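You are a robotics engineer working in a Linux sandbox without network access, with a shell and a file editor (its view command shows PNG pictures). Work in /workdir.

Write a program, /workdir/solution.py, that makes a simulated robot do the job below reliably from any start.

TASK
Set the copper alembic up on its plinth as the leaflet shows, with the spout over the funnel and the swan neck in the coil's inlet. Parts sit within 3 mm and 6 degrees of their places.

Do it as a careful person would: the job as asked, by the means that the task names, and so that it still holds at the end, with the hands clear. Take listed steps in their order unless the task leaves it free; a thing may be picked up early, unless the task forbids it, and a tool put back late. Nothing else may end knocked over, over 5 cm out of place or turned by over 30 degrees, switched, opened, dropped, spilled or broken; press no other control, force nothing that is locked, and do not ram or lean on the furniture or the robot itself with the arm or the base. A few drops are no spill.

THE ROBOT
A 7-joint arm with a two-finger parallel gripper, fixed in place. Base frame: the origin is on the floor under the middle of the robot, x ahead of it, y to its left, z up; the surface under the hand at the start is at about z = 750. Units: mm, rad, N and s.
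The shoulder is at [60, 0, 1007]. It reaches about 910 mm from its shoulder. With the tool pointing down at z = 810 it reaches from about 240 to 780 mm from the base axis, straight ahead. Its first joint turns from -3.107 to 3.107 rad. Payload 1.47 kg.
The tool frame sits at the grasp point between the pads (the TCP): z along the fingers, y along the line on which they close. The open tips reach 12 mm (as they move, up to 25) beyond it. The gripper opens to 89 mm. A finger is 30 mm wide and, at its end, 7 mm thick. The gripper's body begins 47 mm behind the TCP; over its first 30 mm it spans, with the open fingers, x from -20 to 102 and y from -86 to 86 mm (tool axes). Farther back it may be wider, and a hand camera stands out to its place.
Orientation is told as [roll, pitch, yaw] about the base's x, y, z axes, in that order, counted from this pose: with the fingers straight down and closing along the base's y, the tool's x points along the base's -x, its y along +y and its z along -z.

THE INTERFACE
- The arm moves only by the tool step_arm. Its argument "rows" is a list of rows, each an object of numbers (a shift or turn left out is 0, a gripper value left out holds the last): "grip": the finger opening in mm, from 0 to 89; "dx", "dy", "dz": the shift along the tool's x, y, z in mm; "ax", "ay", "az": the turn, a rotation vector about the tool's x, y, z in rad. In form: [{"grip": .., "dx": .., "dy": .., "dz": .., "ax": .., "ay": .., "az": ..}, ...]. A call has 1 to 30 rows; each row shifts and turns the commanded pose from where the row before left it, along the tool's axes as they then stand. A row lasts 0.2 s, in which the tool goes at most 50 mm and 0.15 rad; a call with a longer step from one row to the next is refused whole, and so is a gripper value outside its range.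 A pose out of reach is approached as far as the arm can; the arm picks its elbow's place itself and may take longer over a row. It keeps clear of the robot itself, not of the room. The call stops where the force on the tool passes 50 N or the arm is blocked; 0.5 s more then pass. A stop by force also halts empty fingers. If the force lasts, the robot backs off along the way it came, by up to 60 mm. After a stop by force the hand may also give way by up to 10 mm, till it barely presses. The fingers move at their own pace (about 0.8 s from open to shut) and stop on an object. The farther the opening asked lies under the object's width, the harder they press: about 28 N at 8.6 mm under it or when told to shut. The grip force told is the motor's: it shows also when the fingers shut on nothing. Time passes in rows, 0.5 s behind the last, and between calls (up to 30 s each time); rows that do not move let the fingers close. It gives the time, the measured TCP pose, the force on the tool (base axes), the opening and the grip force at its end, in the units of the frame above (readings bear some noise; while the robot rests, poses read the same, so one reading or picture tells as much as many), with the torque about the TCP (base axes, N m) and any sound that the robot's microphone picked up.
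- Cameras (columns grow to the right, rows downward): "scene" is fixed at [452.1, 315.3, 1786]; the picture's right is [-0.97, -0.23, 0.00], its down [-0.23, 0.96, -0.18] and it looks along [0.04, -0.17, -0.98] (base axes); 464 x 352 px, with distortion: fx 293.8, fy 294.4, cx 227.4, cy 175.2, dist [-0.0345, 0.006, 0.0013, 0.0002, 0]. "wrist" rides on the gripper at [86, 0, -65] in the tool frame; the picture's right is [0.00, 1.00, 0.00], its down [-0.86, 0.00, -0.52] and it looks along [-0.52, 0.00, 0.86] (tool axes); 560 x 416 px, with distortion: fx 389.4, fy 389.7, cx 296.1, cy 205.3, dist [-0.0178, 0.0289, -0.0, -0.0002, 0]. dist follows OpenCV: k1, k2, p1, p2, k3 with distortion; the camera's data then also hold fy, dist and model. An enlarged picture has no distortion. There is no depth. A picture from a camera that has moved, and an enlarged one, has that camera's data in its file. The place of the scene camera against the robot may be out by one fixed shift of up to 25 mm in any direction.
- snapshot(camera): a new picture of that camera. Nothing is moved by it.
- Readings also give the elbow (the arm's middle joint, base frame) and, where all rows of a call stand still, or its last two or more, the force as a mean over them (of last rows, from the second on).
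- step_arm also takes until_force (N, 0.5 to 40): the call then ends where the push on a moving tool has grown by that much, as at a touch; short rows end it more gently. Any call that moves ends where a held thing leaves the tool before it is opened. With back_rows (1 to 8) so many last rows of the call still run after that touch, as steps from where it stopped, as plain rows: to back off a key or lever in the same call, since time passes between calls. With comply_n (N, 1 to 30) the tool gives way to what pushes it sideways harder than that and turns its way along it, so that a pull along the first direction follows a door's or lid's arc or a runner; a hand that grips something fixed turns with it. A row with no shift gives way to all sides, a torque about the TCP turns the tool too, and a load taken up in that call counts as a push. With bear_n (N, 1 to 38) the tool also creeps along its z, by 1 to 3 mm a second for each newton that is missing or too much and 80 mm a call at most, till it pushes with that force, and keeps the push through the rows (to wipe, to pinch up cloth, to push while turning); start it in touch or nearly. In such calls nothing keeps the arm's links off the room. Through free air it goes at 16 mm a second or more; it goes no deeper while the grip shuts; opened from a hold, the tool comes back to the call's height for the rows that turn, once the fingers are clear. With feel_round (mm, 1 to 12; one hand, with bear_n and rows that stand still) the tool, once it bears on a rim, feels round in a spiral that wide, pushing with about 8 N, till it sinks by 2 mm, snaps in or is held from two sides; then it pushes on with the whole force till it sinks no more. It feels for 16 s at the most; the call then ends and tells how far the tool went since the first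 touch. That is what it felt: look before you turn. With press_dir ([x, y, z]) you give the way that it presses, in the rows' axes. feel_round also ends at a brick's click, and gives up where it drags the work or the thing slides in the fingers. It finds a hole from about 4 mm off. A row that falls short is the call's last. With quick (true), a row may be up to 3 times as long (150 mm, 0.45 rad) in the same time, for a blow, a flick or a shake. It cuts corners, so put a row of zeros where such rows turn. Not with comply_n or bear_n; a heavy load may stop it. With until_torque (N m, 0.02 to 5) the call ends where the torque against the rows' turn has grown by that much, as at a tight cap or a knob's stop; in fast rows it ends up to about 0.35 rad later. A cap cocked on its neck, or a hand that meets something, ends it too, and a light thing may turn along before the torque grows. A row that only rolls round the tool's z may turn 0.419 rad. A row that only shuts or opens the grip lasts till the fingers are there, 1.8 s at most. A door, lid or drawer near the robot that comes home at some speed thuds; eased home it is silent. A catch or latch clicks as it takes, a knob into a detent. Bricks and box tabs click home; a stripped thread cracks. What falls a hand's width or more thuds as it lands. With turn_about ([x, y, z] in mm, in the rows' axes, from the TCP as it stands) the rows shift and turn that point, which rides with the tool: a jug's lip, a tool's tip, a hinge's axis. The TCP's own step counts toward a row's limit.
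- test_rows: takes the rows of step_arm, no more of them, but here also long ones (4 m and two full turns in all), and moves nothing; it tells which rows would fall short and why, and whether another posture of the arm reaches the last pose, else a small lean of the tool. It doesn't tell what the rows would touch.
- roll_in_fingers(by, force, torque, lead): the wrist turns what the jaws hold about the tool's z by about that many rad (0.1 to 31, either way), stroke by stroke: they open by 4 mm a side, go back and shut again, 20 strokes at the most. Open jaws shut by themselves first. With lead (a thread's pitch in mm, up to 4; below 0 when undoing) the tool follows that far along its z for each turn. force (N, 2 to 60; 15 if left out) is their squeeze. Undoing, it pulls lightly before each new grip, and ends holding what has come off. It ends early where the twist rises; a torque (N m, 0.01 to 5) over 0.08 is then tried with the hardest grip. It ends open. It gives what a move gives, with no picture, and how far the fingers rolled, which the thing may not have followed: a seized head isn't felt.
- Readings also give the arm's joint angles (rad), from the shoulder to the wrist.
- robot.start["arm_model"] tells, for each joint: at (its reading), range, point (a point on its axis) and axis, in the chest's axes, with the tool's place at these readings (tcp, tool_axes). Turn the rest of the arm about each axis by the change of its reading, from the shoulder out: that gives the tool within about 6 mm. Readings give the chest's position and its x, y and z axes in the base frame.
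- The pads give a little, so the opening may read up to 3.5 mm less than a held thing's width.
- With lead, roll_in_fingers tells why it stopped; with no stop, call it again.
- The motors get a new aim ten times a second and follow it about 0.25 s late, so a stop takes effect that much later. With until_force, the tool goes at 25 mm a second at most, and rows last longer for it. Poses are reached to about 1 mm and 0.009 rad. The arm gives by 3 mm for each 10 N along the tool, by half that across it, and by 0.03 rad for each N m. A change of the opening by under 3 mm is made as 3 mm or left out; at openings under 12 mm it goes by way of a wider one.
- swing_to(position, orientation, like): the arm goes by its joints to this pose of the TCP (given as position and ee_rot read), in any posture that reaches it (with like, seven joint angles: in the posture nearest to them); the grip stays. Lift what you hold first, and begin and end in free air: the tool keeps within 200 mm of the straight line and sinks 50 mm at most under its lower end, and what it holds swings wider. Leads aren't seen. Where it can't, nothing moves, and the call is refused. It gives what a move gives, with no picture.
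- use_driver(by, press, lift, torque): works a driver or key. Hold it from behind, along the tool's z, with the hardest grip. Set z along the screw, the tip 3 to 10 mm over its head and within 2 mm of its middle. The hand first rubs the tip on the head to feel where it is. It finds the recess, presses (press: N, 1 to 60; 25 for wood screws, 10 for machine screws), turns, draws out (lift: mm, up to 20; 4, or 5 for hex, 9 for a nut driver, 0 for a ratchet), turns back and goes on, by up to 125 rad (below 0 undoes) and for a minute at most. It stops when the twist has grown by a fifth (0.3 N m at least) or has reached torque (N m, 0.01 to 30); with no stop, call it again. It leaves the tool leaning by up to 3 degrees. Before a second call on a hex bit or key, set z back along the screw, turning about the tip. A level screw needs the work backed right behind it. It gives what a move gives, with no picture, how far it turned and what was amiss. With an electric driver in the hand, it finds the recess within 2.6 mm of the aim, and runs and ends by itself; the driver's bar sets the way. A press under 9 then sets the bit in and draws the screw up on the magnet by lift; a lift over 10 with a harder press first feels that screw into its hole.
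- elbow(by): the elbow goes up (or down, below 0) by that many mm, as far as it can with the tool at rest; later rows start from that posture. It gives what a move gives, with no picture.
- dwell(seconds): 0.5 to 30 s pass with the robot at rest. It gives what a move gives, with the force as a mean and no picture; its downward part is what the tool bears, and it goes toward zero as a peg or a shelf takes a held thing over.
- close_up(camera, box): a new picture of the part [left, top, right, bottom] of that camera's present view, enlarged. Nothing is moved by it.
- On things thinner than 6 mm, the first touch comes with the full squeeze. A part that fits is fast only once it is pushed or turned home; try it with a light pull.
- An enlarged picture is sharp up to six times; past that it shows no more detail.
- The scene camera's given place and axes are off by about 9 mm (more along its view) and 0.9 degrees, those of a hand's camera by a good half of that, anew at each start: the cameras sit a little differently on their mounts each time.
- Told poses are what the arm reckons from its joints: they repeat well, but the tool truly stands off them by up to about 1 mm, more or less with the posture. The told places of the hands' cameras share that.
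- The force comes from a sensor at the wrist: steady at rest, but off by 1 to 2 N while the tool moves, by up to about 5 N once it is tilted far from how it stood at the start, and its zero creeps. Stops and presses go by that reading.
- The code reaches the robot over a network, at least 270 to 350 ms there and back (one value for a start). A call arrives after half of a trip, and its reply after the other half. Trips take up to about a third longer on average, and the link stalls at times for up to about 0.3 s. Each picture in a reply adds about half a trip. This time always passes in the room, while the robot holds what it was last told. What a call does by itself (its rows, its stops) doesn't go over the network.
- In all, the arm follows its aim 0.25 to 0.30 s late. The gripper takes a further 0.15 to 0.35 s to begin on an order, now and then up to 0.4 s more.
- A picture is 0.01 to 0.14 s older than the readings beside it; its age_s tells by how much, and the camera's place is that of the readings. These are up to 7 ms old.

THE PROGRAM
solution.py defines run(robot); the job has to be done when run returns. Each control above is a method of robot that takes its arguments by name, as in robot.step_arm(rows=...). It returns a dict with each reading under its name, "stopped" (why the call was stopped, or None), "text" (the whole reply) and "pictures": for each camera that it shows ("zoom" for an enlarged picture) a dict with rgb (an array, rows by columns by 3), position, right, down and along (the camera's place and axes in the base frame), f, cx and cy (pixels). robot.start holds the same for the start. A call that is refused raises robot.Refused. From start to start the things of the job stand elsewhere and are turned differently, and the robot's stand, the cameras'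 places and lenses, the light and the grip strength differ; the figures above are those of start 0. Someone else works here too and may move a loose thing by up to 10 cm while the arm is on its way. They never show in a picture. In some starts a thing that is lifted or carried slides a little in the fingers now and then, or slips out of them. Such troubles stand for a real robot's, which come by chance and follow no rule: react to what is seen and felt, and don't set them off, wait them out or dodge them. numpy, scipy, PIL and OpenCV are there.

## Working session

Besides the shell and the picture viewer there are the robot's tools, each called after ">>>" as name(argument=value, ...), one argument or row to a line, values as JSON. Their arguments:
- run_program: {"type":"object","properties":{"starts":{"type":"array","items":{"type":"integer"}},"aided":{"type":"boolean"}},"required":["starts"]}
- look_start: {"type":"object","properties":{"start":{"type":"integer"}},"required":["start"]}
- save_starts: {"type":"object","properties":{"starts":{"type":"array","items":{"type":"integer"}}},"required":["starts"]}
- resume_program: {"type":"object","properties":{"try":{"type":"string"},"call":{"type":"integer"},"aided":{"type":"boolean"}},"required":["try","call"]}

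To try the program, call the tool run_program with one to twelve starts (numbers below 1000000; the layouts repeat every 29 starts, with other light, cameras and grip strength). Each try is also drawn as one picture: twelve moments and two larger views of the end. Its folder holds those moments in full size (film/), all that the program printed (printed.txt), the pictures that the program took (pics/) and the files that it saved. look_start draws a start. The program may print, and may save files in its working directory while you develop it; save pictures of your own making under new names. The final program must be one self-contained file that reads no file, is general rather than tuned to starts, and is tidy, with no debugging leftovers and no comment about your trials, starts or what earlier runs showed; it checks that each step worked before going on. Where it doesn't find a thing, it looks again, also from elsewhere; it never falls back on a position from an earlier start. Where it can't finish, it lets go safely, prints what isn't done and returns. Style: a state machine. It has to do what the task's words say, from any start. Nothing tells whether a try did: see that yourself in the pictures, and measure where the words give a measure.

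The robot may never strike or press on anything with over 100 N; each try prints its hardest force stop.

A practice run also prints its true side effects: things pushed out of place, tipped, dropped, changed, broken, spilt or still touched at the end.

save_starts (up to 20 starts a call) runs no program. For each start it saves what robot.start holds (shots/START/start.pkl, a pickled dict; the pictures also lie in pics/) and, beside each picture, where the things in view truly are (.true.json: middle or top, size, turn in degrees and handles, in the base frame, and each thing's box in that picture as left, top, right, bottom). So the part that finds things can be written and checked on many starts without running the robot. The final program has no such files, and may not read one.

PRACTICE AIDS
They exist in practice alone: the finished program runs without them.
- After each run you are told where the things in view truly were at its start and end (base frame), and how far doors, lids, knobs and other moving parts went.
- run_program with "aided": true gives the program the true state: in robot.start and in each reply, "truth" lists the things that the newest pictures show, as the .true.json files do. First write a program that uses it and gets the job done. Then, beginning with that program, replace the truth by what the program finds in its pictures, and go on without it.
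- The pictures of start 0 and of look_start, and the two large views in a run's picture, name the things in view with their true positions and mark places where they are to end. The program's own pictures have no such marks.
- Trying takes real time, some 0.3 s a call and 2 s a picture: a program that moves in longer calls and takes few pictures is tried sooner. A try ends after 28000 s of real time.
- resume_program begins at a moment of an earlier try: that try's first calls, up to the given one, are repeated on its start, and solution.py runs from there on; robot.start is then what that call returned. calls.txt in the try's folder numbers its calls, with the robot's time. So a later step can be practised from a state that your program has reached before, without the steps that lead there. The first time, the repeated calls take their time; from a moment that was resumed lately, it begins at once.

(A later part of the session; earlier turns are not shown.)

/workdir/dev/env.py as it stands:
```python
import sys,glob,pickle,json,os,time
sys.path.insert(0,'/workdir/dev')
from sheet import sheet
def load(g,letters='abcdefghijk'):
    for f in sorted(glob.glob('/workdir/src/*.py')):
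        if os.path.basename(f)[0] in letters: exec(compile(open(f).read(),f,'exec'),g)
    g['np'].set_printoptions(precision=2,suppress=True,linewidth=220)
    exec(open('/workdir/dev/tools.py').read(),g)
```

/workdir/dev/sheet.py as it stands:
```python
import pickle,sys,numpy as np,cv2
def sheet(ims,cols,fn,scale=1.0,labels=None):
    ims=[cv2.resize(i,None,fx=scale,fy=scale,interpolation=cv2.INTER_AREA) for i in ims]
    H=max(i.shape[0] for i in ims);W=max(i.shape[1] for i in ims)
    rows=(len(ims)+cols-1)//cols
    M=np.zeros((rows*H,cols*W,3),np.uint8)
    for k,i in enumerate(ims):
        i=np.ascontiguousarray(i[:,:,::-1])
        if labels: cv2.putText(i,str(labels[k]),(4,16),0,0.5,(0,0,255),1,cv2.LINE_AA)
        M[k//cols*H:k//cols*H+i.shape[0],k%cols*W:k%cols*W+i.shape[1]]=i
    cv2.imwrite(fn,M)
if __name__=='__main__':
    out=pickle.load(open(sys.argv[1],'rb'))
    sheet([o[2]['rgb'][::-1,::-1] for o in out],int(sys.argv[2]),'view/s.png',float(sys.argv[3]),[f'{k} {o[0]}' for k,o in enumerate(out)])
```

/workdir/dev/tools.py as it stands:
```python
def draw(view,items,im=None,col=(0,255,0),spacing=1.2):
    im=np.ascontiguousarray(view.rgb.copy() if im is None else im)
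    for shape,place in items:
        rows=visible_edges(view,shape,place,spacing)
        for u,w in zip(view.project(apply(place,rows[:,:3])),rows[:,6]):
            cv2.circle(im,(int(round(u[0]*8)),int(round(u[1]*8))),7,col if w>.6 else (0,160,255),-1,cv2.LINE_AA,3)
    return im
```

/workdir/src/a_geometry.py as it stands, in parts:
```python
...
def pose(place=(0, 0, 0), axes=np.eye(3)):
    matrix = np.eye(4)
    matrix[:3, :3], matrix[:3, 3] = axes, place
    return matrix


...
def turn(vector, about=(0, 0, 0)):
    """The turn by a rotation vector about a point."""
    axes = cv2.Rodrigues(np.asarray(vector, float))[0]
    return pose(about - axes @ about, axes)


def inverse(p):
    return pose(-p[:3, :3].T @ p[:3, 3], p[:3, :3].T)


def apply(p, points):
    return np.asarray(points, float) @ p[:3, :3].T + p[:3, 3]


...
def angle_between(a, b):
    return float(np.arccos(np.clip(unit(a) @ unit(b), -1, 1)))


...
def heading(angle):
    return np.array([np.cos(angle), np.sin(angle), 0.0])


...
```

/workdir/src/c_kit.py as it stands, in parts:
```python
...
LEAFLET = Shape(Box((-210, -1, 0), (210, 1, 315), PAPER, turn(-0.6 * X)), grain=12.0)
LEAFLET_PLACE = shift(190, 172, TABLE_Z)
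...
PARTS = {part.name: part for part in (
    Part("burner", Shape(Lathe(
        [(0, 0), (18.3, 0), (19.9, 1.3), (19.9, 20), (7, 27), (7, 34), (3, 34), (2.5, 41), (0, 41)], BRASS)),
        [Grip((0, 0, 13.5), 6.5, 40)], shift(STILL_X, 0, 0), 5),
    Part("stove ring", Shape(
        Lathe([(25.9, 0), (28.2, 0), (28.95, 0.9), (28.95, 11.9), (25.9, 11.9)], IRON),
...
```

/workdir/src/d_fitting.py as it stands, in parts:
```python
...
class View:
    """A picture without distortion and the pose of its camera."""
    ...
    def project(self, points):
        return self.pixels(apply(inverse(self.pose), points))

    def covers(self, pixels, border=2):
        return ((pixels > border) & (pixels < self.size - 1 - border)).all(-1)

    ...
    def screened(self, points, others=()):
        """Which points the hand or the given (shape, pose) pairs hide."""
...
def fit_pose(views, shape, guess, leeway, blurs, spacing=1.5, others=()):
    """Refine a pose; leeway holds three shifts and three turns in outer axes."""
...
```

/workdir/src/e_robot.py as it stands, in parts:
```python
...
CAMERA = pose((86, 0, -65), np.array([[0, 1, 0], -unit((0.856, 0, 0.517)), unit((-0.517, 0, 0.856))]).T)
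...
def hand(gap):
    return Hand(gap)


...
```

>>> run_program(
  starts=[117,118,119,120,123,128,130,131,134,135,141,142],
  aided=true,
)

```text
start 117: the program ran to its end; ended at 52 s after 29 calls; force stops 0; side effects: none; picture: runs/011_start117/film.png
truly, at the start (base frame, mm): spirit burner middle [651.0, 127.0, 779.0], turned 150.0 degrees; stove ring middle [400.0, 283.0, 785.0], turned -166.0 degrees; copper boiler middle [518.0, 346.0, 792.0], turned 168.0 degrees; copper column middle [636.0, 278.0, 783.0], turned -128.0 degrees; petal sieve middle [420.0, -58.0, 786.0], turned 6.0 degrees; onion helmet middle [488.0, 211.0, 789.0], turned 105.0 degrees; cooler pedestal middle [461.0, -136.0, 802.0], turned -87.0 degrees; receiver phial middle [525.0, -247.0, 785.0], turned -67.0 degrees; phial funnel middle [379.0, -336.0, 776.0], turned 61.0 degrees; cooling bucket middle [473.0, -388.0, 786.0], turned 3.0 degrees; cooling coil middle [322.0, -181.0, 792.0], turned 20.0 degrees; swan neck pipe middle [629.0, -248.0, 801.0], turned -90.0 degrees; dial thermometer middle [677.0, -320.0, 772.0], turned 77.0 degrees
truly, at the end (base frame, mm): spirit burner middle [651.0, 127.0, 779.0], turned 150.0 degrees; stove ring middle [400.0, 283.0, 785.0], turned -166.0 degrees; copper boiler middle [518.0, 346.0, 792.0], turned 168.0 degrees; copper column middle [636.0, 278.0, 783.0], turned -128.0 degrees; petal sieve middle [420.0, -58.0, 786.0], turned 6.0 degrees; onion helmet middle [488.0, 211.0, 789.0], turned 105.0 degrees; cooler pedestal middle [461.0, -136.0, 802.0], turned -87.0 degrees; receiver phial middle [525.0, -247.0, 785.0], turned -67.0 degrees; phial funnel middle [379.0, -336.0, 776.0], turned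 61.0 degrees; cooling bucket middle [473.0, -388.0, 786.0], turned 3.0 degrees; cooling coil middle [322.0, -181.0, 792.0], turned 20.0 degrees; swan neck pipe middle [629.0, -248.0, 801.0], turned -90.0 degrees; dial thermometer middle [677.0, -320.0, 772.0], turned 77.0 degrees; walnut plinth middle [554.0, 0.0, 769.0], turned -90.0 degrees; alembic kit board middle [506.0, 0.0, 783.0], turned -90.0 degrees
cal [1.  4.5 3.5] [0.25 0.2  0.09] 0.71 [5.535e+02 1.000e-01 7.724e+02] 0.9

start 118: the program ran to its end; ended at 55 s after 29 calls; force stops 0; side effects: none; picture: runs/011_start118/film.png
truly, at the start (base frame, mm): spirit burner middle [525.0, 247.0, 776.0], turned 17.0 degrees; stove ring middle [562.0, 333.0, 785.0], turned -76.0 degrees; copper boiler middle [671.0, 445.0, 788.0], turned -129.0 degrees; copper column middle [699.0, 245.0, 783.0], turned -90.0 degrees; petal sieve middle [520.0, 40.0, 782.0], turned 1.0 degrees; onion helmet middle [847.0, 189.0, 789.0], turned -88.0 degrees; cooler pedestal middle [640.0, -252.0, 802.0], turned 112.0 degrees; receiver phial middle [519.0, -17.0, 776.0], turned -1.0 degrees; phial funnel middle [748.0, -317.0, 776.0], turned -124.0 degrees; cooling bucket middle [541.0, -288.0, 790.0], turned 161.0 degrees; cooling coil middle [616.0, 150.0, 796.0], turned -26.0 degrees; swan neck pipe middle [828.0, -198.0, 801.0], turned -90.0 degrees; dial thermometer middle [710.0, -209.0, 765.0], turned 40.0 degrees
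truly, at the end (base frame, mm): spirit burner middle [525.0, 247.0, 776.0], turned 17.0 degrees; stove ring middle [562.0, 333.0, 785.0], turned -76.0 degrees; copper boiler middle [671.0, 445.0, 788.0], turned -129.0 degrees; copper column middle [699.0, 245.0, 783.0], turned -90.0 degrees; petal sieve middle [520.0, 40.0, 782.0], turned 1.0 degrees; onion helmet middle [847.0, 189.0, 789.0], turned -88.0 degrees; cooler pedestal middle [640.0, -252.0, 802.0], turned 112.0 degrees; receiver phial middle [519.0, -17.0, 776.0], turned -1.0 degrees; phial funnel middle [748.0, -317.0, 776.0], turned -124.0 degrees; cooling bucket middle [541.0, -288.0, 790.0], turned 161.0 degrees; cooling coil middle [616.0, 150.0, 796.0], turned -26.0 degrees; swan neck pipe middle [828.0, -198.0, 801.0], turned -90.0 degrees; dial thermometer middle [710.0, -209.0, 765.0], turned 40.0 degrees; walnut plinth middle [754.0, 50.0, 769.0], turned -90.0 degrees; alembic kit board middle [706.0, 50.0, 783.0], turned -90.0 degrees
cal [ 2.3 -2.6 -0.8] [0.27 0.2  0.09] 0.71 [752.2  48.5 772.9] 1.0

start 119: the program ran to its end; ended at 57 s after 29 calls; force stops 0; side effects: none; picture: runs/011_start119/film.png
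truly, at the start (base frame, mm): spirit burner middle [856.0, 120.0, 770.0], turned -178.0 degrees; stove ring middle [422.0, 379.0, 783.0], turned 161.0 degrees; copper boiler middle [580.0, 319.0, 792.0], turned 14.0 degrees; copper column middle [371.0, 38.0, 779.0], turned 40.0 degrees; petal sieve middle [597.0, 218.0, 786.0], turned -121.0 degrees; onion helmet middle [457.0, 145.0, 789.0], turned -115.0 degrees; cooler pedestal middle [612.0, -330.0, 802.0], turned -3.0 degrees; receiver phial middle [408.0, -63.0, 785.0], turned 7.0 degrees; phial funnel middle [370.0, 232.0, 767.0], turned -164.0 degrees; cooling bucket middle [503.0, -235.0, 790.0], turned 174.0 degrees; cooling coil middle [406.0, -186.0, 796.0], turned -144.0 degrees; swan neck pipe middle [679.0, -248.0, 801.0], turned -90.0 degrees; dial thermometer middle [464.0, -370.0, 765.0], turned -173.0 degrees
truly, at the end (base frame, mm): spirit burner middle [856.0, 120.0, 770.0], turned -178.0 degrees; stove ring middle [422.0, 379.0, 783.0], turned 161.0 degrees; copper boiler middle [580.0, 319.0, 792.0], turned 14.0 degrees; copper column middle [371.0, 38.0, 779.0], turned 40.0 degrees; petal sieve middle [597.0, 218.0, 786.0], turned -121.0 degrees; onion helmet middle [457.0, 145.0, 789.0], turned -115.0 degrees; cooler pedestal middle [612.0, -330.0, 802.0], turned -3.0 degrees; receiver phial middle [408.0, -63.0, 785.0], turned 7.0 degrees; phial funnel middle [370.0, 232.0, 767.0], turned -164.0 degrees; cooling bucket middle [503.0, -235.0, 790.0], turned 174.0 degrees; cooling coil middle [406.0, -186.0, 796.0], turned -144.0 degrees; swan neck pipe middle [679.0, -248.0, 801.0], turned -90.0 degrees; dial thermometer middle [464.0, -370.0, 765.0], turned -173.0 degrees; walnut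 plinth middle [603.0, 0.0, 769.0], turned -90.0 degrees; alembic kit board middle [556.0, 0.0, 783.0], turned -90.0 degrees
cal [1.4 4.5 0.5] [0.25 0.2  0.09] 0.71 [ 6.034e+02 -1.000e-01  7.735e+02] 1.1

start 120: the program ran to its end; ended at 54 s after 29 calls; force stops 0; side effects: none; picture: runs/011_start120/film.png
truly, at the start (base frame, mm): spirit burner middle [474.0, -72.0, 775.0], turned -15.0 degrees; stove ring middle [531.0, 382.0, 783.0], turned -107.0 degrees; copper boiler middle [696.0, 348.0, 792.0], turned -138.0 degrees; copper column middle [559.0, 268.0, 783.0], turned 26.0 degrees; petal sieve middle [473.0, 140.0, 783.0], turned 76.0 degrees; onion helmet middle [847.0, 180.0, 784.0], turned -50.0 degrees; cooler pedestal middle [539.0, 25.0, 802.0], turned -63.0 degrees; receiver phial middle [740.0, -224.0, 785.0], turned 179.0 degrees; phial funnel middle [585.0, 153.0, 776.0], turned -77.0 degrees; cooling bucket middle [528.0, -351.0, 790.0], turned 89.0 degrees; cooling coil middle [592.0, -178.0, 796.0], turned -159.0 degrees; swan neck pipe middle [778.0, -248.0, 801.0], turned -90.0 degrees; dial thermometer middle [643.0, -271.0, 765.0], turned -147.0 degrees; alembic kit board middle [656.0, 0.0, 783.0], turned -90.0 degrees
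truly, at the end (base frame, mm): spirit burner middle [474.0, -72.0, 775.0], turned -15.0 degrees; stove ring middle [531.0, 382.0, 783.0], turned -107.0 degrees; copper boiler middle [696.0, 348.0, 792.0], turned -138.0 degrees; copper column middle [559.0, 268.0, 783.0], turned 26.0 degrees; petal sieve middle [473.0, 140.0, 783.0], turned 76.0 degrees; onion helmet middle [847.0, 180.0, 784.0], turned -50.0 degrees; cooler pedestal middle [539.0, 25.0, 802.0], turned -63.0 degrees; receiver phial middle [740.0, -224.0, 785.0], turned 179.0 degrees; phial funnel middle [585.0, 153.0, 776.0], turned -77.0 degrees; cooling bucket middle [528.0, -351.0, 790.0], turned 89.0 degrees; cooling coil middle [592.0, -178.0, 796.0], turned -159.0 degrees; swan neck pipe middle [778.0, -248.0, 801.0], turned -90.0 degrees; dial thermometer middle [643.0, -271.0, 765.0], turned -147.0 degrees; walnut plinth middle [703.0, 0.0, 769.0], turned -90.0 degrees
cal [-2.9  0.  -2.5] [0.26 0.19 0.09] 0.69 [7.03e+02 3.00e-01 7.73e+02] 0.9

start 123: the program ran to its end; ended at 53 s after 29 calls; force stops 0; side effects: none; picture: runs/011_start123/film.png
truly, at the start (base frame, mm): spirit burner middle [585.0, 35.0, 779.0], turned 96.0 degrees; stove ring middle [592.0, 323.0, 785.0], turned 16.0 degrees; copper boiler middle [767.0, 339.0, 792.0], turned -42.0 degrees; copper column middle [640.0, 409.0, 783.0], turned -156.0 degrees; petal sieve middle [469.0, 333.0, 782.0], turned 157.0 degrees; onion helmet middle [844.0, 221.0, 784.0], turned 28.0 degrees; cooler pedestal middle [722.0, -153.0, 802.0], turned -28.0 degrees; receiver phial middle [496.0, 18.0, 785.0], turned 167.0 degrees; phial funnel middle [469.0, -36.0, 767.0], turned -33.0 degrees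; cooling bucket middle [566.0, -289.0, 790.0], turned -126.0 degrees; cooling coil middle [522.0, 170.0, 796.0], turned -134.0 degrees; swan neck pipe middle [779.0, -198.0, 801.0], turned -90.0 degrees; dial thermometer middle [561.0, -97.0, 765.0], turned 20.0 degrees; alembic kit board middle [656.0, 50.0, 783.0], turned -90.0 degrees
truly, at the end (base frame, mm): spirit burner middle [585.0, 35.0, 779.0], turned 96.0 degrees; stove ring middle [592.0, 323.0, 785.0], turned 16.0 degrees; copper boiler middle [767.0, 339.0, 792.0], turned -42.0 degrees; copper column middle [640.0, 409.0, 783.0], turned -156.0 degrees; petal sieve middle [469.0, 333.0, 782.0], turned 157.0 degrees; onion helmet middle [844.0, 221.0, 784.0], turned 28.0 degrees; cooler pedestal middle [722.0, -153.0, 802.0], turned -28.0 degrees; receiver phial middle [496.0, 18.0, 785.0], turned 167.0 degrees; cooling bucket middle [566.0, -289.0, 790.0], turned -126.0 degrees; swan neck pipe middle [779.0, -198.0, 801.0], turned -90.0 degrees; dial thermometer middle [561.0, -97.0, 765.0], turned 20.0 degrees; walnut plinth middle [703.0, 50.0, 769.0], turned -90.0 degrees; alembic kit board middle [656.0, 50.0, 783.0], turned -90.0 degrees
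cal [ 0.9 -1.9  6.9] [0.24 0.2  0.09] 0.73 [703.   49.7 773.1] 0.9

start 128: the program ran to its end; ended at 55 s after 29 calls; force stops 0; side effects: none; picture: runs/011_start128/film.png
truly, at the start (base frame, mm): spirit burner middle [431.0, 50.0, 779.0], turned -95.0 degrees; stove ring middle [534.0, 392.0, 781.0], turned -89.0 degrees; copper boiler middle [563.0, 244.0, 792.0], turned 170.0 degrees; copper column middle [372.0, 283.0, 779.0], turned -96.0 degrees; petal sieve middle [760.0, 180.0, 777.0], turned 17.0 degrees; onion helmet middle [640.0, 368.0, 789.0], turned 81.0 degrees; cooler pedestal middle [578.0, -204.0, 802.0], turned -36.0 degrees; receiver phial middle [392.0, 119.0, 785.0], turned -46.0 degrees; phial funnel middle [367.0, -334.0, 760.0], turned -111.0 degrees; cooling bucket middle [476.0, -336.0, 790.0], turned -54.0 degrees; cooling coil middle [607.0, -322.0, 796.0], turned -88.0 degrees; swan neck pipe middle [678.0, -248.0, 801.0], turned -90.0 degrees; dial thermometer middle [505.0, -195.0, 765.0], turned -116.0 degrees
truly, at the end (base frame, mm): spirit burner middle [431.0, 50.0, 779.0], turned -95.0 degrees; stove ring middle [534.0, 392.0, 781.0], turned -89.0 degrees; copper boiler middle [563.0, 244.0, 792.0], turned 170.0 degrees; copper column middle [372.0, 283.0, 779.0], turned -96.0 degrees; petal sieve middle [760.0, 180.0, 777.0], turned 17.0 degrees; onion helmet middle [640.0, 368.0, 789.0], turned 81.0 degrees; cooler pedestal middle [578.0, -204.0, 802.0], turned -36.0 degrees; receiver phial middle [392.0, 119.0, 785.0], turned -46.0 degrees; phial funnel middle [367.0, -334.0, 760.0], turned -111.0 degrees; cooling bucket middle [476.0, -336.0, 790.0], turned -54.0 degrees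; cooling coil middle [607.0, -322.0, 796.0], turned -88.0 degrees; swan neck pipe middle [678.0, -248.0, 801.0], turned -90.0 degrees; dial thermometer middle [505.0, -195.0, 765.0], turned -116.0 degrees; walnut plinth middle [604.0, 0.0, 769.0], turned -90.0 degrees; alembic kit board middle [556.0, 0.0, 783.0], turned -90.0 degrees
cal [ 0.6  1.4 -5.9] [0.26 0.19 0.09] 0.71 [6.027e+02 1.000e-01 7.731e+02] 0.9

start 130: the program ran to its end; ended at 57 s after 30 calls; force stops 0; side effects: none; picture: runs/011_start130/film.png
truly, at the start (base frame, mm): spirit burner middle [719.0, 176.0, 779.0], turned -168.0 degrees; stove ring middle [442.0, 401.0, 785.0], turned -133.0 degrees; copper boiler middle [556.0, 314.0, 792.0], turned 52.0 degrees; copper column middle [612.0, 438.0, 779.0], turned -117.0 degrees; petal sieve middle [412.0, 149.0, 786.0], turned 172.0 degrees; onion helmet middle [798.0, 313.0, 773.0], turned 111.0 degrees; cooler pedestal middle [430.0, 49.0, 802.0], turned 72.0 degrees; receiver phial middle [470.0, 179.0, 785.0], turned -149.0 degrees; phial funnel middle [635.0, -317.0, 776.0], turned -36.0 degrees; cooling bucket middle [550.0, -158.0, 790.0], turned 26.0 degrees; cooling coil middle [406.0, -210.0, 796.0], turned 113.0 degrees; swan neck pipe middle [679.0, -198.0, 801.0], turned -90.0 degrees; dial thermometer middle [544.0, -287.0, 765.0], turned -160.0 degrees; alembic kit board middle [556.0, 50.0, 783.0], turned -90.0 degrees; walnut plinth middle [603.0, 50.0, 769.0], turned -90.0 degrees
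truly, at the end (base frame, mm): spirit burner middle [719.0, 176.0, 779.0], turned -168.0 degrees; stove ring middle [442.0, 401.0, 785.0], turned -133.0 degrees; copper boiler middle [556.0, 314.0, 792.0], turned 52.0 degrees; copper column middle [612.0, 438.0, 779.0], turned -117.0 degrees; petal sieve middle [412.0, 149.0, 786.0], turned 172.0 degrees; onion helmet middle [798.0, 313.0, 773.0], turned 111.0 degrees; cooler pedestal middle [430.0, 49.0, 802.0], turned 72.0 degrees; receiver phial middle [470.0, 179.0, 785.0], turned -149.0 degrees; phial funnel middle [635.0, -317.0, 776.0], turned -36.0 degrees; cooling bucket middle [550.0, -158.0, 790.0], turned 26.0 degrees; cooling coil middle [406.0, -210.0, 796.0], turned 113.0 degrees; swan neck pipe middle [679.0, -198.0, 801.0], turned -90.0 degrees; dial thermometer middle [544.0, -287.0, 765.0], turned -160.0 degrees; walnut plinth middle [603.0, 50.0, 769.0], turned -90.0 degrees; alembic kit board middle [556.0, 50.0, 783.0], turned -90.0 degrees
cal [-4.9 -0.1  6.7] [0.23 0.2  0.09] 0.74 [603.6  50.4 772.8] 0.9

start 131: the program ran to its end; ended at 54 s after 29 calls; force stops 0; side effects: none; picture: runs/011_start131/film.png
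truly, at the start (base frame, mm): spirit burner middle [493.0, 375.0, 779.0], turned -126.0 degrees; stove ring middle [576.0, 374.0, 785.0], turned 46.0 degrees; copper boiler middle [688.0, 383.0, 792.0], turned 109.0 degrees; copper column middle [581.0, 15.0, 783.0], turned -138.0 degrees; petal sieve middle [562.0, 95.0, 786.0], turned -80.0 degrees; onion helmet middle [884.0, 162.0, 780.0], turned 177.0 degrees; cooler pedestal middle [716.0, -163.0, 802.0], turned -111.0 degrees; receiver phial middle [494.0, -123.0, 785.0], turned 172.0 degrees; phial funnel middle [639.0, -199.0, 776.0], turned 102.0 degrees; cooling bucket middle [670.0, -288.0, 790.0], turned 132.0 degrees; cooling coil middle [499.0, -20.0, 796.0], turned 9.0 degrees; swan neck pipe middle [779.0, -198.0, 801.0], turned -90.0 degrees; dial thermometer middle [505.0, -242.0, 765.0], turned 103.0 degrees; alembic kit board middle [656.0, 50.0, 783.0], turned -90.0 degrees; walnut plinth middle [703.0, 50.0, 769.0], turned -90.0 degrees
truly, at the end (base frame, mm): spirit burner middle [493.0, 375.0, 779.0], turned -126.0 degrees; stove ring middle [576.0, 374.0, 785.0], turned 46.0 degrees; copper boiler middle [688.0, 383.0, 792.0], turned 109.0 degrees; copper column middle [581.0, 15.0, 783.0], turned -138.0 degrees; petal sieve middle [562.0, 95.0, 786.0], turned -80.0 degrees; onion helmet middle [884.0, 162.0, 780.0], turned 177.0 degrees; cooler pedestal middle [716.0, -163.0, 802.0], turned -111.0 degrees; receiver phial middle [494.0, -123.0, 785.0], turned 172.0 degrees; phial funnel middle [639.0, -199.0, 776.0], turned 102.0 degrees; cooling bucket middle [670.0, -288.0, 790.0], turned 132.0 degrees; cooling coil middle [499.0, -20.0, 796.0], turned 9.0 degrees; swan neck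 pipe middle [779.0, -198.0, 801.0], turned -90.0 degrees; dial thermometer middle [505.0, -242.0, 765.0], turned 103.0 degrees; walnut plinth middle [703.0, 50.0, 769.0], turned -90.0 degrees; alembic kit board middle [656.0, 50.0, 783.0], turned -90.0 degrees
cal [ 3.8 -2.1 -5. ] [0.26 0.19 0.09] 0.7 [703.6  50.4 772.4] 0.9

start 134: the program ran to its end; ended at 56 s after 29 calls; force stops 0; side effects: none; picture: runs/011_start134/film.png
truly, at the start (base frame, mm): spirit burner middle [746.0, 300.0, 770.0], turned -142.0 degrees; stove ring middle [447.0, 345.0, 785.0], turned -59.0 degrees; copper boiler middle [584.0, 338.0, 792.0], turned -124.0 degrees; copper column middle [758.0, 157.0, 774.0], turned 15.0 degrees; petal sieve middle [430.0, -6.0, 786.0], turned -146.0 degrees; onion helmet middle [509.0, 196.0, 789.0], turned -144.0 degrees; cooler pedestal middle [502.0, -268.0, 802.0], turned -47.0 degrees; receiver phial middle [367.0, 149.0, 776.0], turned 48.0 degrees; phial funnel middle [375.0, 219.0, 760.0], turned 52.0 degrees; cooling bucket middle [473.0, -376.0, 790.0], turned -69.0 degrees; cooling coil middle [617.0, -278.0, 796.0], turned -135.0 degrees; swan neck pipe middle [679.0, -248.0, 801.0], turned -90.0 degrees; dial thermometer middle [597.0, -359.0, 765.0], turned 144.0 degrees; alembic kit board middle [556.0, 0.0, 783.0], turned -90.0 degrees; walnut plinth middle [603.0, 0.0, 769.0], turned -90.0 degrees
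truly, at the end (base frame, mm): spirit burner middle [746.0, 300.0, 770.0], turned -142.0 degrees; stove ring middle [447.0, 345.0, 785.0], turned -59.0 degrees; copper boiler middle [584.0, 338.0, 792.0], turned -124.0 degrees; copper column middle [758.0, 157.0, 774.0], turned 15.0 degrees; petal sieve middle [430.0, -6.0, 786.0], turned -146.0 degrees; onion helmet middle [509.0, 196.0, 789.0], turned -144.0 degrees; cooler pedestal middle [502.0, -268.0, 802.0], turned -47.0 degrees; receiver phial middle [367.0, 149.0, 776.0], turned 48.0 degrees; phial funnel middle [375.0, 219.0, 760.0], turned 52.0 degrees; cooling bucket middle [473.0, -376.0, 790.0], turned -69.0 degrees; cooling coil middle [617.0, -278.0, 796.0], turned -135.0 degrees; swan neck pipe middle [679.0, -248.0, 801.0], turned -90.0 degrees; dial thermometer middle [597.0, -359.0, 765.0], turned 144.0 degrees; walnut plinth middle [603.0, 0.0, 769.0], turned -90.0 degrees; alembic kit board middle [556.0, 0.0, 783.0], turned -90.0 degrees
cal [-3.3 -5.1 -0.8] [0.26 0.19 0.09] 0.69 [603.6   1.  772.2] 0.9

start 135: the program ran to its end; ended at 57 s after 30 calls; force stops 0; side effects: none; picture: runs/011_start135/film.png
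truly, at the start (base frame, mm): spirit burner middle [575.0, 416.0, 779.0], turned 126.0 degrees; stove ring middle [487.0, 405.0, 785.0], turned -118.0 degrees; copper boiler middle [698.0, 401.0, 792.0], turned -101.0 degrees; copper column middle [370.0, 367.0, 779.0], turned -102.0 degrees; petal sieve middle [522.0, 301.0, 786.0], turned 99.0 degrees; onion helmet middle [710.0, 252.0, 789.0], turned -155.0 degrees; cooler pedestal middle [588.0, -169.0, 802.0], turned -66.0 degrees; receiver phial middle [369.0, -49.0, 776.0], turned 75.0 degrees; phial funnel middle [613.0, -257.0, 776.0], turned 112.0 degrees; cooling bucket middle [472.0, -269.0, 790.0], turned -28.0 degrees; cooling coil middle [395.0, 114.0, 796.0], turned 40.0 degrees; swan neck pipe middle [679.0, -148.0, 801.0], turned -90.0 degrees; alembic kit board middle [556.0, 100.0, 783.0], turned -90.0 degrees; walnut plinth middle [603.0, 100.0, 769.0], turned -90.0 degrees
truly, at the end (base frame, mm): spirit burner middle [575.0, 416.0, 779.0], turned 126.0 degrees; stove ring middle [487.0, 405.0, 785.0], turned -118.0 degrees; copper boiler middle [698.0, 401.0, 792.0], turned -101.0 degrees; copper column middle [370.0, 367.0, 779.0], turned -102.0 degrees; petal sieve middle [522.0, 301.0, 786.0], turned 99.0 degrees; onion helmet middle [710.0, 252.0, 789.0], turned -155.0 degrees; cooler pedestal middle [588.0, -169.0, 802.0], turned -66.0 degrees; phial funnel middle [613.0, -257.0, 776.0], turned 112.0 degrees; cooling bucket middle [472.0, -269.0, 790.0], turned -28.0 degrees; cooling coil middle [395.0, 114.0, 796.0], turned 40.0 degrees; swan neck pipe middle [679.0, -148.0, 801.0], turned -90.0 degrees; dial thermometer middle [381.0, -226.0, 772.0], turned 39.0 degrees; walnut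 plinth middle [603.0, 100.0, 769.0], turned -90.0 degrees; alembic kit board middle [556.0, 100.0, 783.0], turned -90.0 degrees
cal [ 0.4  3.7 -2.3] [0.25 0.2  0.09] 0.73 [603.4 100.2 772.7] 0.9

start 141: the program ran to its end; ended at 55 s after 29 calls; force stops 0; side effects: none; picture: runs/011_start141/film.png
truly, at the start (base frame, mm): spirit burner middle [415.0, -64.0, 770.0], turned 135.0 degrees; stove ring middle [557.0, 340.0, 781.0], turned 174.0 degrees; copper boiler middle [730.0, 244.0, 792.0], turned -58.0 degrees; copper column middle [552.0, -172.0, 783.0], turned -169.0 degrees; petal sieve middle [597.0, 193.0, 786.0], turned 32.0 degrees; onion helmet middle [493.0, 198.0, 789.0], turned 135.0 degrees; cooler pedestal middle [635.0, -446.0, 793.0], turned -98.0 degrees; receiver phial middle [669.0, -254.0, 785.0], turned -117.0 degrees; phial funnel middle [427.0, -255.0, 760.0], turned 137.0 degrees; cooling bucket middle [532.0, -419.0, 790.0], turned -121.0 degrees; cooling coil middle [418.0, -338.0, 792.0], turned -12.0 degrees; swan neck pipe middle [728.0, -298.0, 801.0], turned -90.0 degrees; dial thermometer middle [597.0, -292.0, 765.0], turned 72.0 degrees
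truly, at the end (base frame, mm): stove ring middle [557.0, 340.0, 781.0], turned 174.0 degrees; copper boiler middle [730.0, 244.0, 792.0], turned -58.0 degrees; copper column middle [552.0, -172.0, 783.0], turned -169.0 degrees; petal sieve middle [597.0, 193.0, 786.0], turned 32.0 degrees; onion helmet middle [493.0, 198.0, 789.0], turned 135.0 degrees; cooler pedestal middle [635.0, -446.0, 793.0], turned -98.0 degrees; receiver phial middle [669.0, -254.0, 785.0], turned -117.0 degrees; phial funnel middle [427.0, -255.0, 760.0], turned 137.0 degrees; cooling bucket middle [532.0, -419.0, 790.0], turned -121.0 degrees; cooling coil middle [418.0, -338.0, 792.0], turned -12.0 degrees; swan neck pipe middle [728.0, -298.0, 801.0], turned -90.0 degrees; dial thermometer middle [597.0, -292.0, 765.0], turned 72.0 degrees; walnut plinth middle [654.0, -50.0, 769.0], turned -90.0 degrees; alembic kit board middle [606.0, -50.0, 783.0], turned -90.0 degrees
cal [-0.2  0.1  1.3] [0.25 0.19 0.09] 0.68 [653.4 -50.4 772.8] 1.0

start 142: the program ran to its end; ended at 56 s after 30 calls; force stops 0; side effects: none; picture: runs/011_start142/film.png
truly, at the start (base frame, mm): spirit burner middle [426.0, 20.0, 779.0], turned -20.0 degrees; stove ring middle [414.0, 222.0, 785.0], turned 60.0 degrees; copper boiler middle [584.0, 442.0, 792.0], turned 72.0 degrees; copper column middle [779.0, 391.0, 775.0], turned -82.0 degrees; petal sieve middle [372.0, -111.0, 782.0], turned 88.0 degrees; onion helmet middle [440.0, 129.0, 789.0], turned -41.0 degrees; cooler pedestal middle [537.0, -160.0, 802.0], turned 79.0 degrees; receiver phial middle [367.0, 381.0, 776.0], turned 172.0 degrees; phial funnel middle [690.0, -4.0, 776.0], turned 112.0 degrees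; cooling bucket middle [417.0, -222.0, 790.0], turned -31.0 degrees; cooling coil middle [447.0, -129.0, 796.0], turned -105.0 degrees; swan neck pipe middle [678.0, -148.0, 801.0], turned -90.0 degrees; dial thermometer middle [534.0, -281.0, 760.0], turned 26.0 degrees
truly, at the end (base frame, mm): spirit burner middle [426.0, 20.0, 779.0], turned -20.0 degrees; stove ring middle [414.0, 222.0, 785.0], turned 60.0 degrees; copper boiler middle [584.0, 442.0, 792.0], turned 72.0 degrees; copper column middle [779.0, 391.0, 775.0], turned -82.0 degrees; petal sieve middle [372.0, -111.0, 782.0], turned 88.0 degrees; onion helmet middle [440.0, 129.0, 789.0], turned -41.0 degrees; cooler pedestal middle [537.0, -160.0, 802.0], turned 79.0 degrees; receiver phial middle [367.0, 381.0, 776.0], turned 172.0 degrees; phial funnel middle [690.0, -4.0, 776.0], turned 112.0 degrees; cooling bucket middle [417.0, -222.0, 790.0], turned -31.0 degrees; cooling coil middle [447.0, -129.0, 796.0], turned -105.0 degrees; swan neck pipe middle [678.0, -148.0, 801.0], turned -90.0 degrees; dial thermometer middle [534.0, -281.0, 760.0], turned 26.0 degrees; walnut plinth middle [603.0, 100.0, 769.0], turned -90.0 degrees; alembic kit board middle [556.0, 100.0, 783.0], turned -90.0 degrees
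cal [-1.1  4.7 -1.1] [0.25 0.2  0.09] 0.71 [603.  100.5 773. ] 0.9
```

```bash
cd /workdir && cat >> dev/tools.py <<'E'
NAMES={'burner':'spirit burner','stove ring':'stove ring','boiler':'copper boiler','column':'copper column','sieve':'petal sieve','helmet':'onion helmet','pedestal':'cooler pedestal','phial':'receiver phial','funnel':'phial funnel','bucket':'cooling bucket','coil':'cooling coil','swan neck':'swan neck pipe','thermometer':'dial thermometer'}
def mkview(rgb,f,centre,told,mount,gap=89):
    v=View(dict(f=f,cx=centre[0],cy=centre[1],rgb=rgb,position=told[:3,3],right=told[:3,0],down=told[:3,1],along=told[:3,2]),mount)
    v.screens=[(hand(gap).fingers,inverse(CAMERA@mount))]
    return v
def survey_data(start):
    d=sorted(glob.glob(f'/workdir/runs/01[0-2]_start{start}/out.pkl'))[-1]
    log,out=pickle.load(open(d,'rb'))
    truth={}
    for l in log:
        for t in l[7] or []: truth[t['name']]=t
    views={tag:[mkview(*l[1:5],out['mount']) for l in log if l[0]==tag] for tag in ('top','cal','survey')}
    return views,out['board'],truth,log
STARTS=[116,117,118,119,120,122,123,128,130,131,134,135,141,142,143]
E
cat > /tmp/t.py <<'E'
import sys; sys.path.insert(0,'/workdir/dev')
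from env import *; load(globals(),'abcdefgh')
V,board,truth,log=survey_data(142)
for l in log: print(l[0],np.array(l[5]),l[6])
print(truth)
sheet([draw(v,[(LEAFLET,board@LEAFLET_PLACE)],spacing=6) for v in V['survey']+V['top']],3,'view/a.png',1.0)
E
python /tmp/t.py | cut -c1-200
```

```text
top [ 0.13 -0.37  0.03  1.81 -0.    1.16  0.02] [ 0.17 -0.37  0.    1.81 -0.02  1.16  0.03]
cal [-0.04 -0.04  0.07  2.35  0.23  0.49  1.29] [ 0.03 -0.04  0.    2.35  0.22  0.49  1.3 ]
cal [ 0.34  0.4   0.13  1.64 -0.6   1.3   2.03] [ 0.45  0.4   0.    1.64 -0.56  1.28  2.  ]
cal [ 0.45 -0.08  0.1   2.54 -1.53  0.78  2.75] [ 0.55 -0.08  0.    2.54 -1.53  0.79  2.75]
cal [-0.14  0.39  0.05  1.66  0.55  1.25 -1.97] [-0.1   0.39  0.    1.66  0.56  1.26 -1.98]
cal [ 0.33  0.17  0.05  1.99 -0.26  0.85 -1.17] [ 0.38  0.17  0.    1.99 -0.24  0.85 -1.18]
survey [ 0.54 -0.35  0.29  2.24  0.1   0.7   0.02] [ 0.87 -0.33  0.    2.24 -0.08  0.7   0.14]
survey [ 0.42 -0.82  0.09  2.57  0.06  0.84  0.02] [ 0.55 -0.81  0.    2.57 -0.06  0.85  0.12]
survey [-0.08 -0.95  0.26  2.58 -0.11  1.05  0.65] [ 0.31 -0.9   0.    2.56 -0.42  1.13  0.92]
survey [-0.2  -0.86 -0.26  2.57 -0.27  0.87  0.13] [-0.55 -0.82  0.    2.58  0.07  0.85 -0.13]
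survey [ 0.02  0.07 -0.34  1.82  0.07  0.71 -0.07] [-0.32  0.07  0.    1.82  0.03  0.71 -0.04]
survey [ 0.17 -0.04 -0.17  1.95 -0.01  0.69 -0.  ] [-0.   -0.04  0.    1.95  0.    0.69 -0.01]
survey [ 0.32  0.07 -0.01  1.82 -0.02  0.71  0.05] [ 0.32  0.07  0.    1.82 -0.02  0.71  0.05]
survey [ 0.49  0.38  0.11  1.41 -0.1   0.81  0.1 ] [ 0.58  0.38  0.    1.41 -0.04  0.81  0.07]
{'spirit burner': {'name': 'spirit burner', 'centre': [426.0, 20.0, 779.0], 'size': [40.0, 40.0, 41.0], 'yaw': -20.0, 'tilt': 0, 'foot_top_z': [759.0, 800.0]}, 'stove ring': {'name': 'stove ring', 'ce
```

View /workdir/view/a.png

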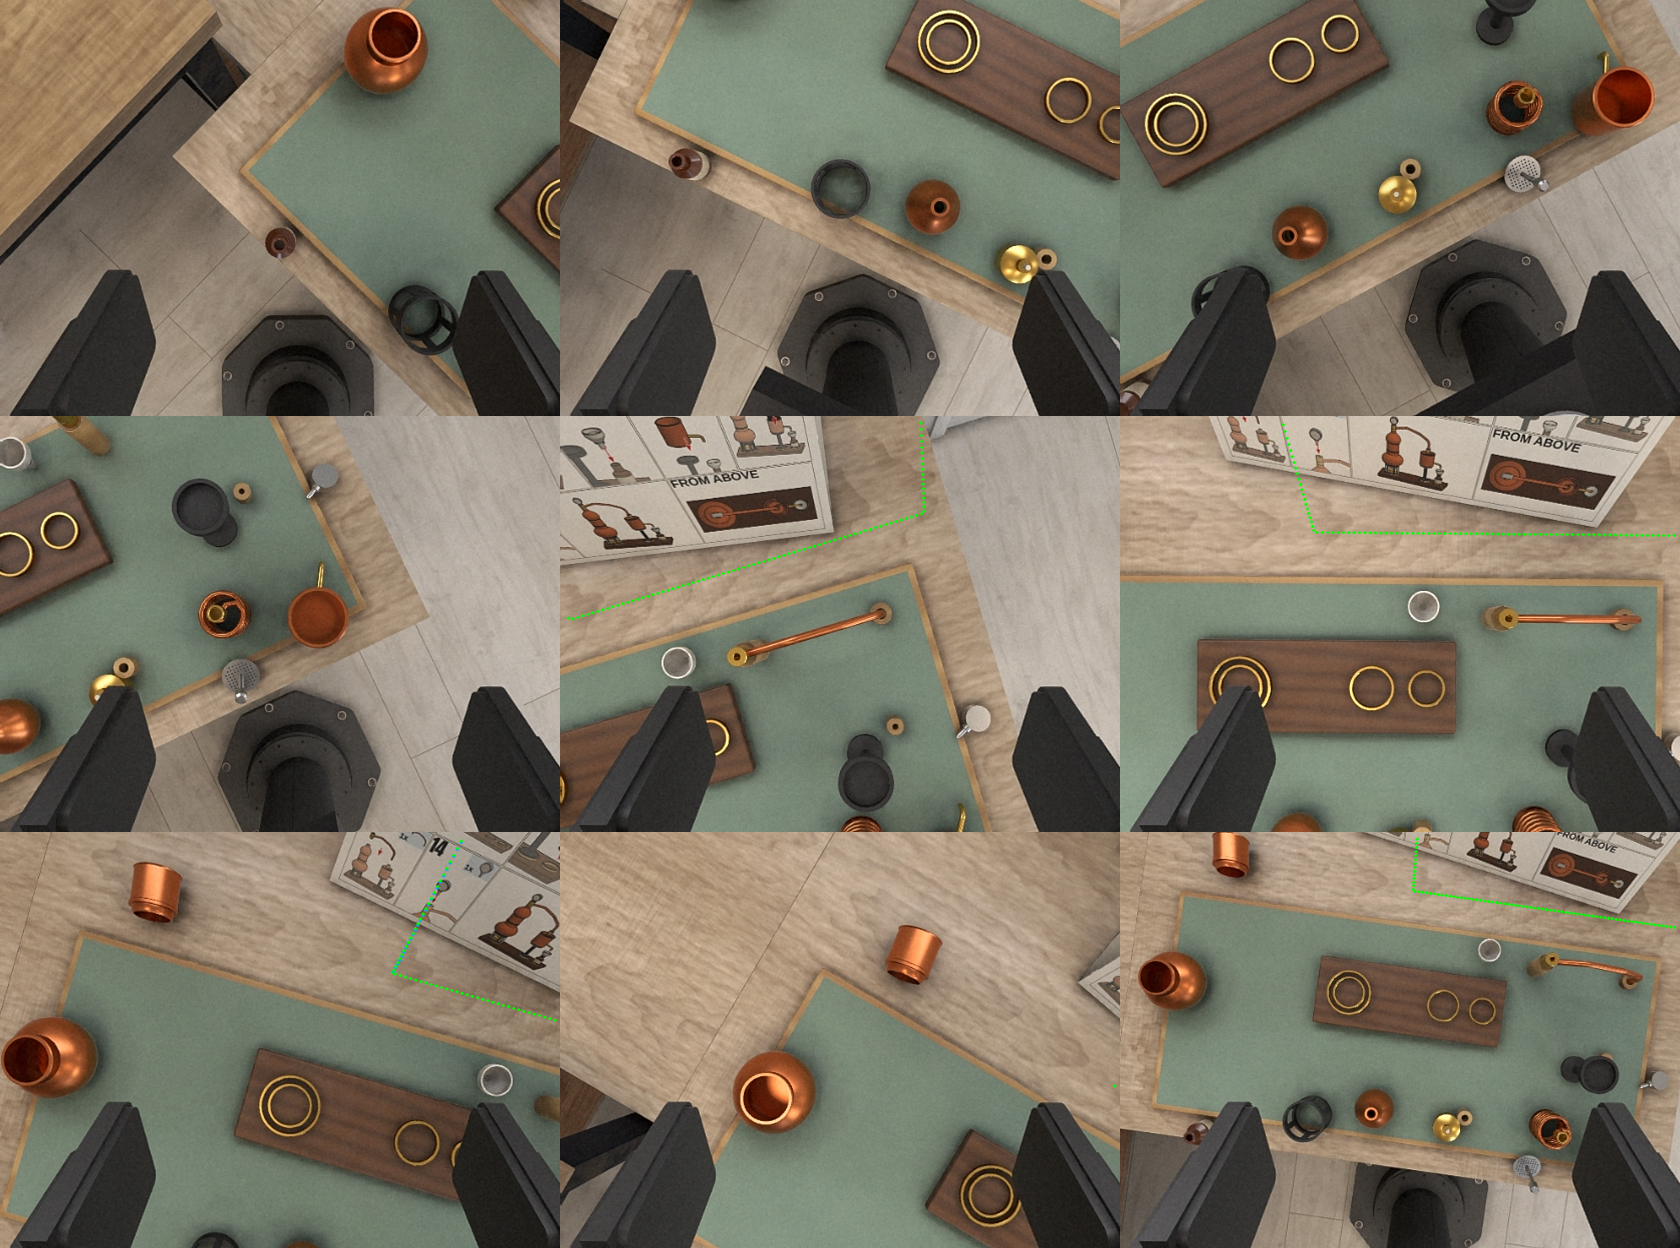

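```bash
cd /workdir && cat > dev/ref.py <<'E'
import sys; sys.path.insert(0,'/workdir/dev')
from env import *; load(globals(),'abcdefgh')
REF={}
for s in STARTS:
    V,board,truth,log=survey_data(s);REF[s]={};line=[]
    for name,part in PARTS.items():
        t=truth[NAMES[name]];c=np.array(t['centre']);tilt=np.radians(t['tilt']);yaw=np.radians(t['yaw'])
        views=[v for v in V['survey'] if v.covers(v.project(c),10) and not v.screened(c[None])[0]]
        best=None
        for b in (np.arange(12)*np.pi/6 if tilt>0.02 else [0]):
            if name=='thermometer' and tilt>.5: R=turn(b*Z)@turn(tilt*X)
            else: R=turn(tilt*heading(b))@turn(yaw*Z)
            g=pose(c-apply(R,part.shape.middle))@R
            p,f=fit_pose(views,part.shape,g,(2,2,2,*([.15]*3 if tilt>.02 else [.02]*3)),(2.5,1.5,.8),2.0)
            if best is None or f.support>best[1].support: best=p,f
        REF[s][name]=best[0]
        e=apply(best[0],part.shape.middle)-c
        line.append(f"{name[:4]} {best[1].support:.2f}/{np.linalg.norm(e):.0f}"+(f"/t{t['tilt']}:{np.degrees(angle_between(best[0][:3,2],Z)):.0f}" if t['tilt'] else ''))
    print(s,' '.join(line))
    if 'alembic leaflet' in truth: print('   leaf',apply(inverse(board),truth['alembic leaflet']['centre']),truth['alembic leaflet']['yaw'])
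pickle.dump(REF,open('dev/ref.pkl','wb'))
E
time python dev/ref.py
```

```text
116 burn 0.53/1 stov 0.49/2 boil 0.59/2 colu 0.52/0/t18:18 siev 0.66/1 helm 0.52/1 pede 0.71/1 phia 0.51/0 funn 0.64/2 buck 0.57/1 coil 0.41/1/t13:13 swan 0.66/2 ther 0.45/0/t90:89
   leaf [154.77 292.79 110.2 ] -97.0
117 burn 0.56/0 stov 0.50/2 boil 0.64/0 colu 0.67/1 siev 0.66/1 helm 0.58/0 pede 0.65/1 phia 0.59/0 funn 0.65/1 buck 0.54/1/t19:18 coil 0.43/1/t19:19 swan 0.64/1 ther 0.35/1
   leaf [182.97 284.12 110.25] -102.0
118 burn 0.35/2/t21:22 stov 0.44/2 boil 0.42/3/t12:11 colu 0.41/2 siev 0.46/3/t17:18 helm 0.40/3 pede 0.49/5 phia 0.48/3 funn 0.50/3 buck 0.50/4 coil 0.39/3 swan 0.50/3 ther 0.31/3/t90:87
   leaf [104.58 286.41 110.7 ] -104.0
119 burn 0.74/2 stov 0.57/1/t18:18 boil 0.61/1 colu 0.61/1/t17:17 siev 0.72/2 helm 0.58/1 pede 0.72/1 phia 0.62/1 funn 0.67/2 buck 0.66/1 coil 0.47/1 swan 0.65/1 ther 0.58/1/t90:92
   leaf [196.97 268.61 109.34] -92.0
120 burn 0.53/1/t20:20 stov 0.50/1/t16:16 boil 0.57/2 colu 0.64/1 siev 0.44/1/t22:20 helm 0.44/1/t15:13 pede 0.62/1 phia 0.53/1 funn 0.59/2 buck 0.59/1 coil 0.41/1 swan 0.61/1 ther 0.48/1/t90:89
   leaf [118.26 306.73 110.04] -81.0
122 burn 0.66/4/t20:20 stov 0.52/3 boil 0.71/2 colu 0.60/2 siev 0.68/2 helm 0.55/3/t106:107 pede 0.72/2 phia 0.59/2 funn 0.67/2 buck 0.59/3 coil 0.42/2/t18:17 swan 0.63/1 ther 0.55/2/t90:88
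   leaf [126.57 310.67 110.69] -95.0
123 burn 0.38/3 stov 0.39/1 boil 0.55/0 colu 0.41/2 siev 0.51/1/t17:15 helm 0.44/2/t16:13 pede 0.46/1 phia 0.52/1 funn 0.54/2 buck 0.44/1 coil 0.43/1 swan 0.51/2 ther 0.33/1/t90:86
   leaf [152.16 288.88 109.86] -77.0
128 burn 0.60/2 stov 0.48/3/t12:12 boil 0.49/1 colu 0.68/1/t18:18 siev 0.44/2 helm 0.59/4 pede 0.47/2 phia 0.44/2 funn 0.45/3/t66:68 buck 0.47/3 coil 0.40/2 swan 0.55/2 ther 0.34/3/t90:86
   leaf [141.67 316.1  110.05] -73.0
130 burn 0.49/0 stov 0.56/1 boil 0.61/1 colu 0.58/1/t17:17 siev 0.61/2 helm 0.52/1/t121:124 pede 0.62/0 phia 0.53/1 funn 0.81/1 buck 0.53/1 coil 0.45/1 swan 0.62/1 ther 0.46/1/t90:94
   leaf [145.   274.78 109.74] -88.0
131 burn 0.67/1 stov 0.48/1 boil 0.62/0 colu 0.63/0 siev 0.58/1 helm 0.55/1 pede 0.72/1 phia 0.57/0 funn 0.69/2 buck 0.61/1 coil 0.49/2 swan 0.65/1 ther 0.64/0/t90:89
   leaf [165.9  301.88 109.9 ] -78.0
134 burn 0.61/2 stov 0.49/2 boil 0.58/2 colu 0.57/2 siev 0.60/1 helm 0.53/2 pede 0.68/1 phia 0.53/2 funn 0.50/1/t66:71 buck 0.62/1 coil 0.44/1 swan 0.63/2 ther 0.53/1/t90:91
   leaf [126.5  305.3  110.56] -90.0
135 burn 0.49/1 stov 0.41/1 boil 0.63/2 colu 0.59/2/t17:17 siev 0.47/2 helm 0.45/1 pede 0.60/1 phia 0.56/1 funn 0.54/1 buck 0.46/1 coil 0.44/2 swan 0.51/1 ther 0.48/2
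   leaf [172.02 295.72 109.81] -87.0
141 burn 0.46/2 stov 0.47/2/t12:12 boil 0.60/1 colu 0.50/1 siev 0.55/2 helm 0.53/1 pede 0.59/1 phia 0.54/1 funn 0.48/1/t66:72 buck 0.53/2 coil 0.38/2/t15:15 swan 0.61/0 ther 0.44/1/t90:90
   leaf [140.44 294.05 109.44] -104.0
142 burn 0.73/0 stov 0.45/2 boil 0.66/1 colu 0.57/1/t91:90 siev 0.69/1/t20:19 helm 0.64/1 pede 0.72/1 phia 0.63/1 funn 0.65/1 buck 0.60/1 coil 0.48/1 swan 0.67/1 ther 0.54/1/t99:101
   leaf [105.73 309.29 109.82] -100.0
143 burn 0.32/2 stov 0.40/0/t14:14 boil 0.45/1 colu 0.46/2/t17:16 siev 0.54/2 helm 0.51/1 pede 0.46/2 phia 0.44/1 funn 0.63/2 buck 0.51/1/t14:14 coil 0.42/2 swan 0.49/2 ther 0.47/2/t90:91
   leaf [181.53 272.17 110.51] -47.0
real	0m43.127s
user	0m43.152s
sys	0m0.095s
```

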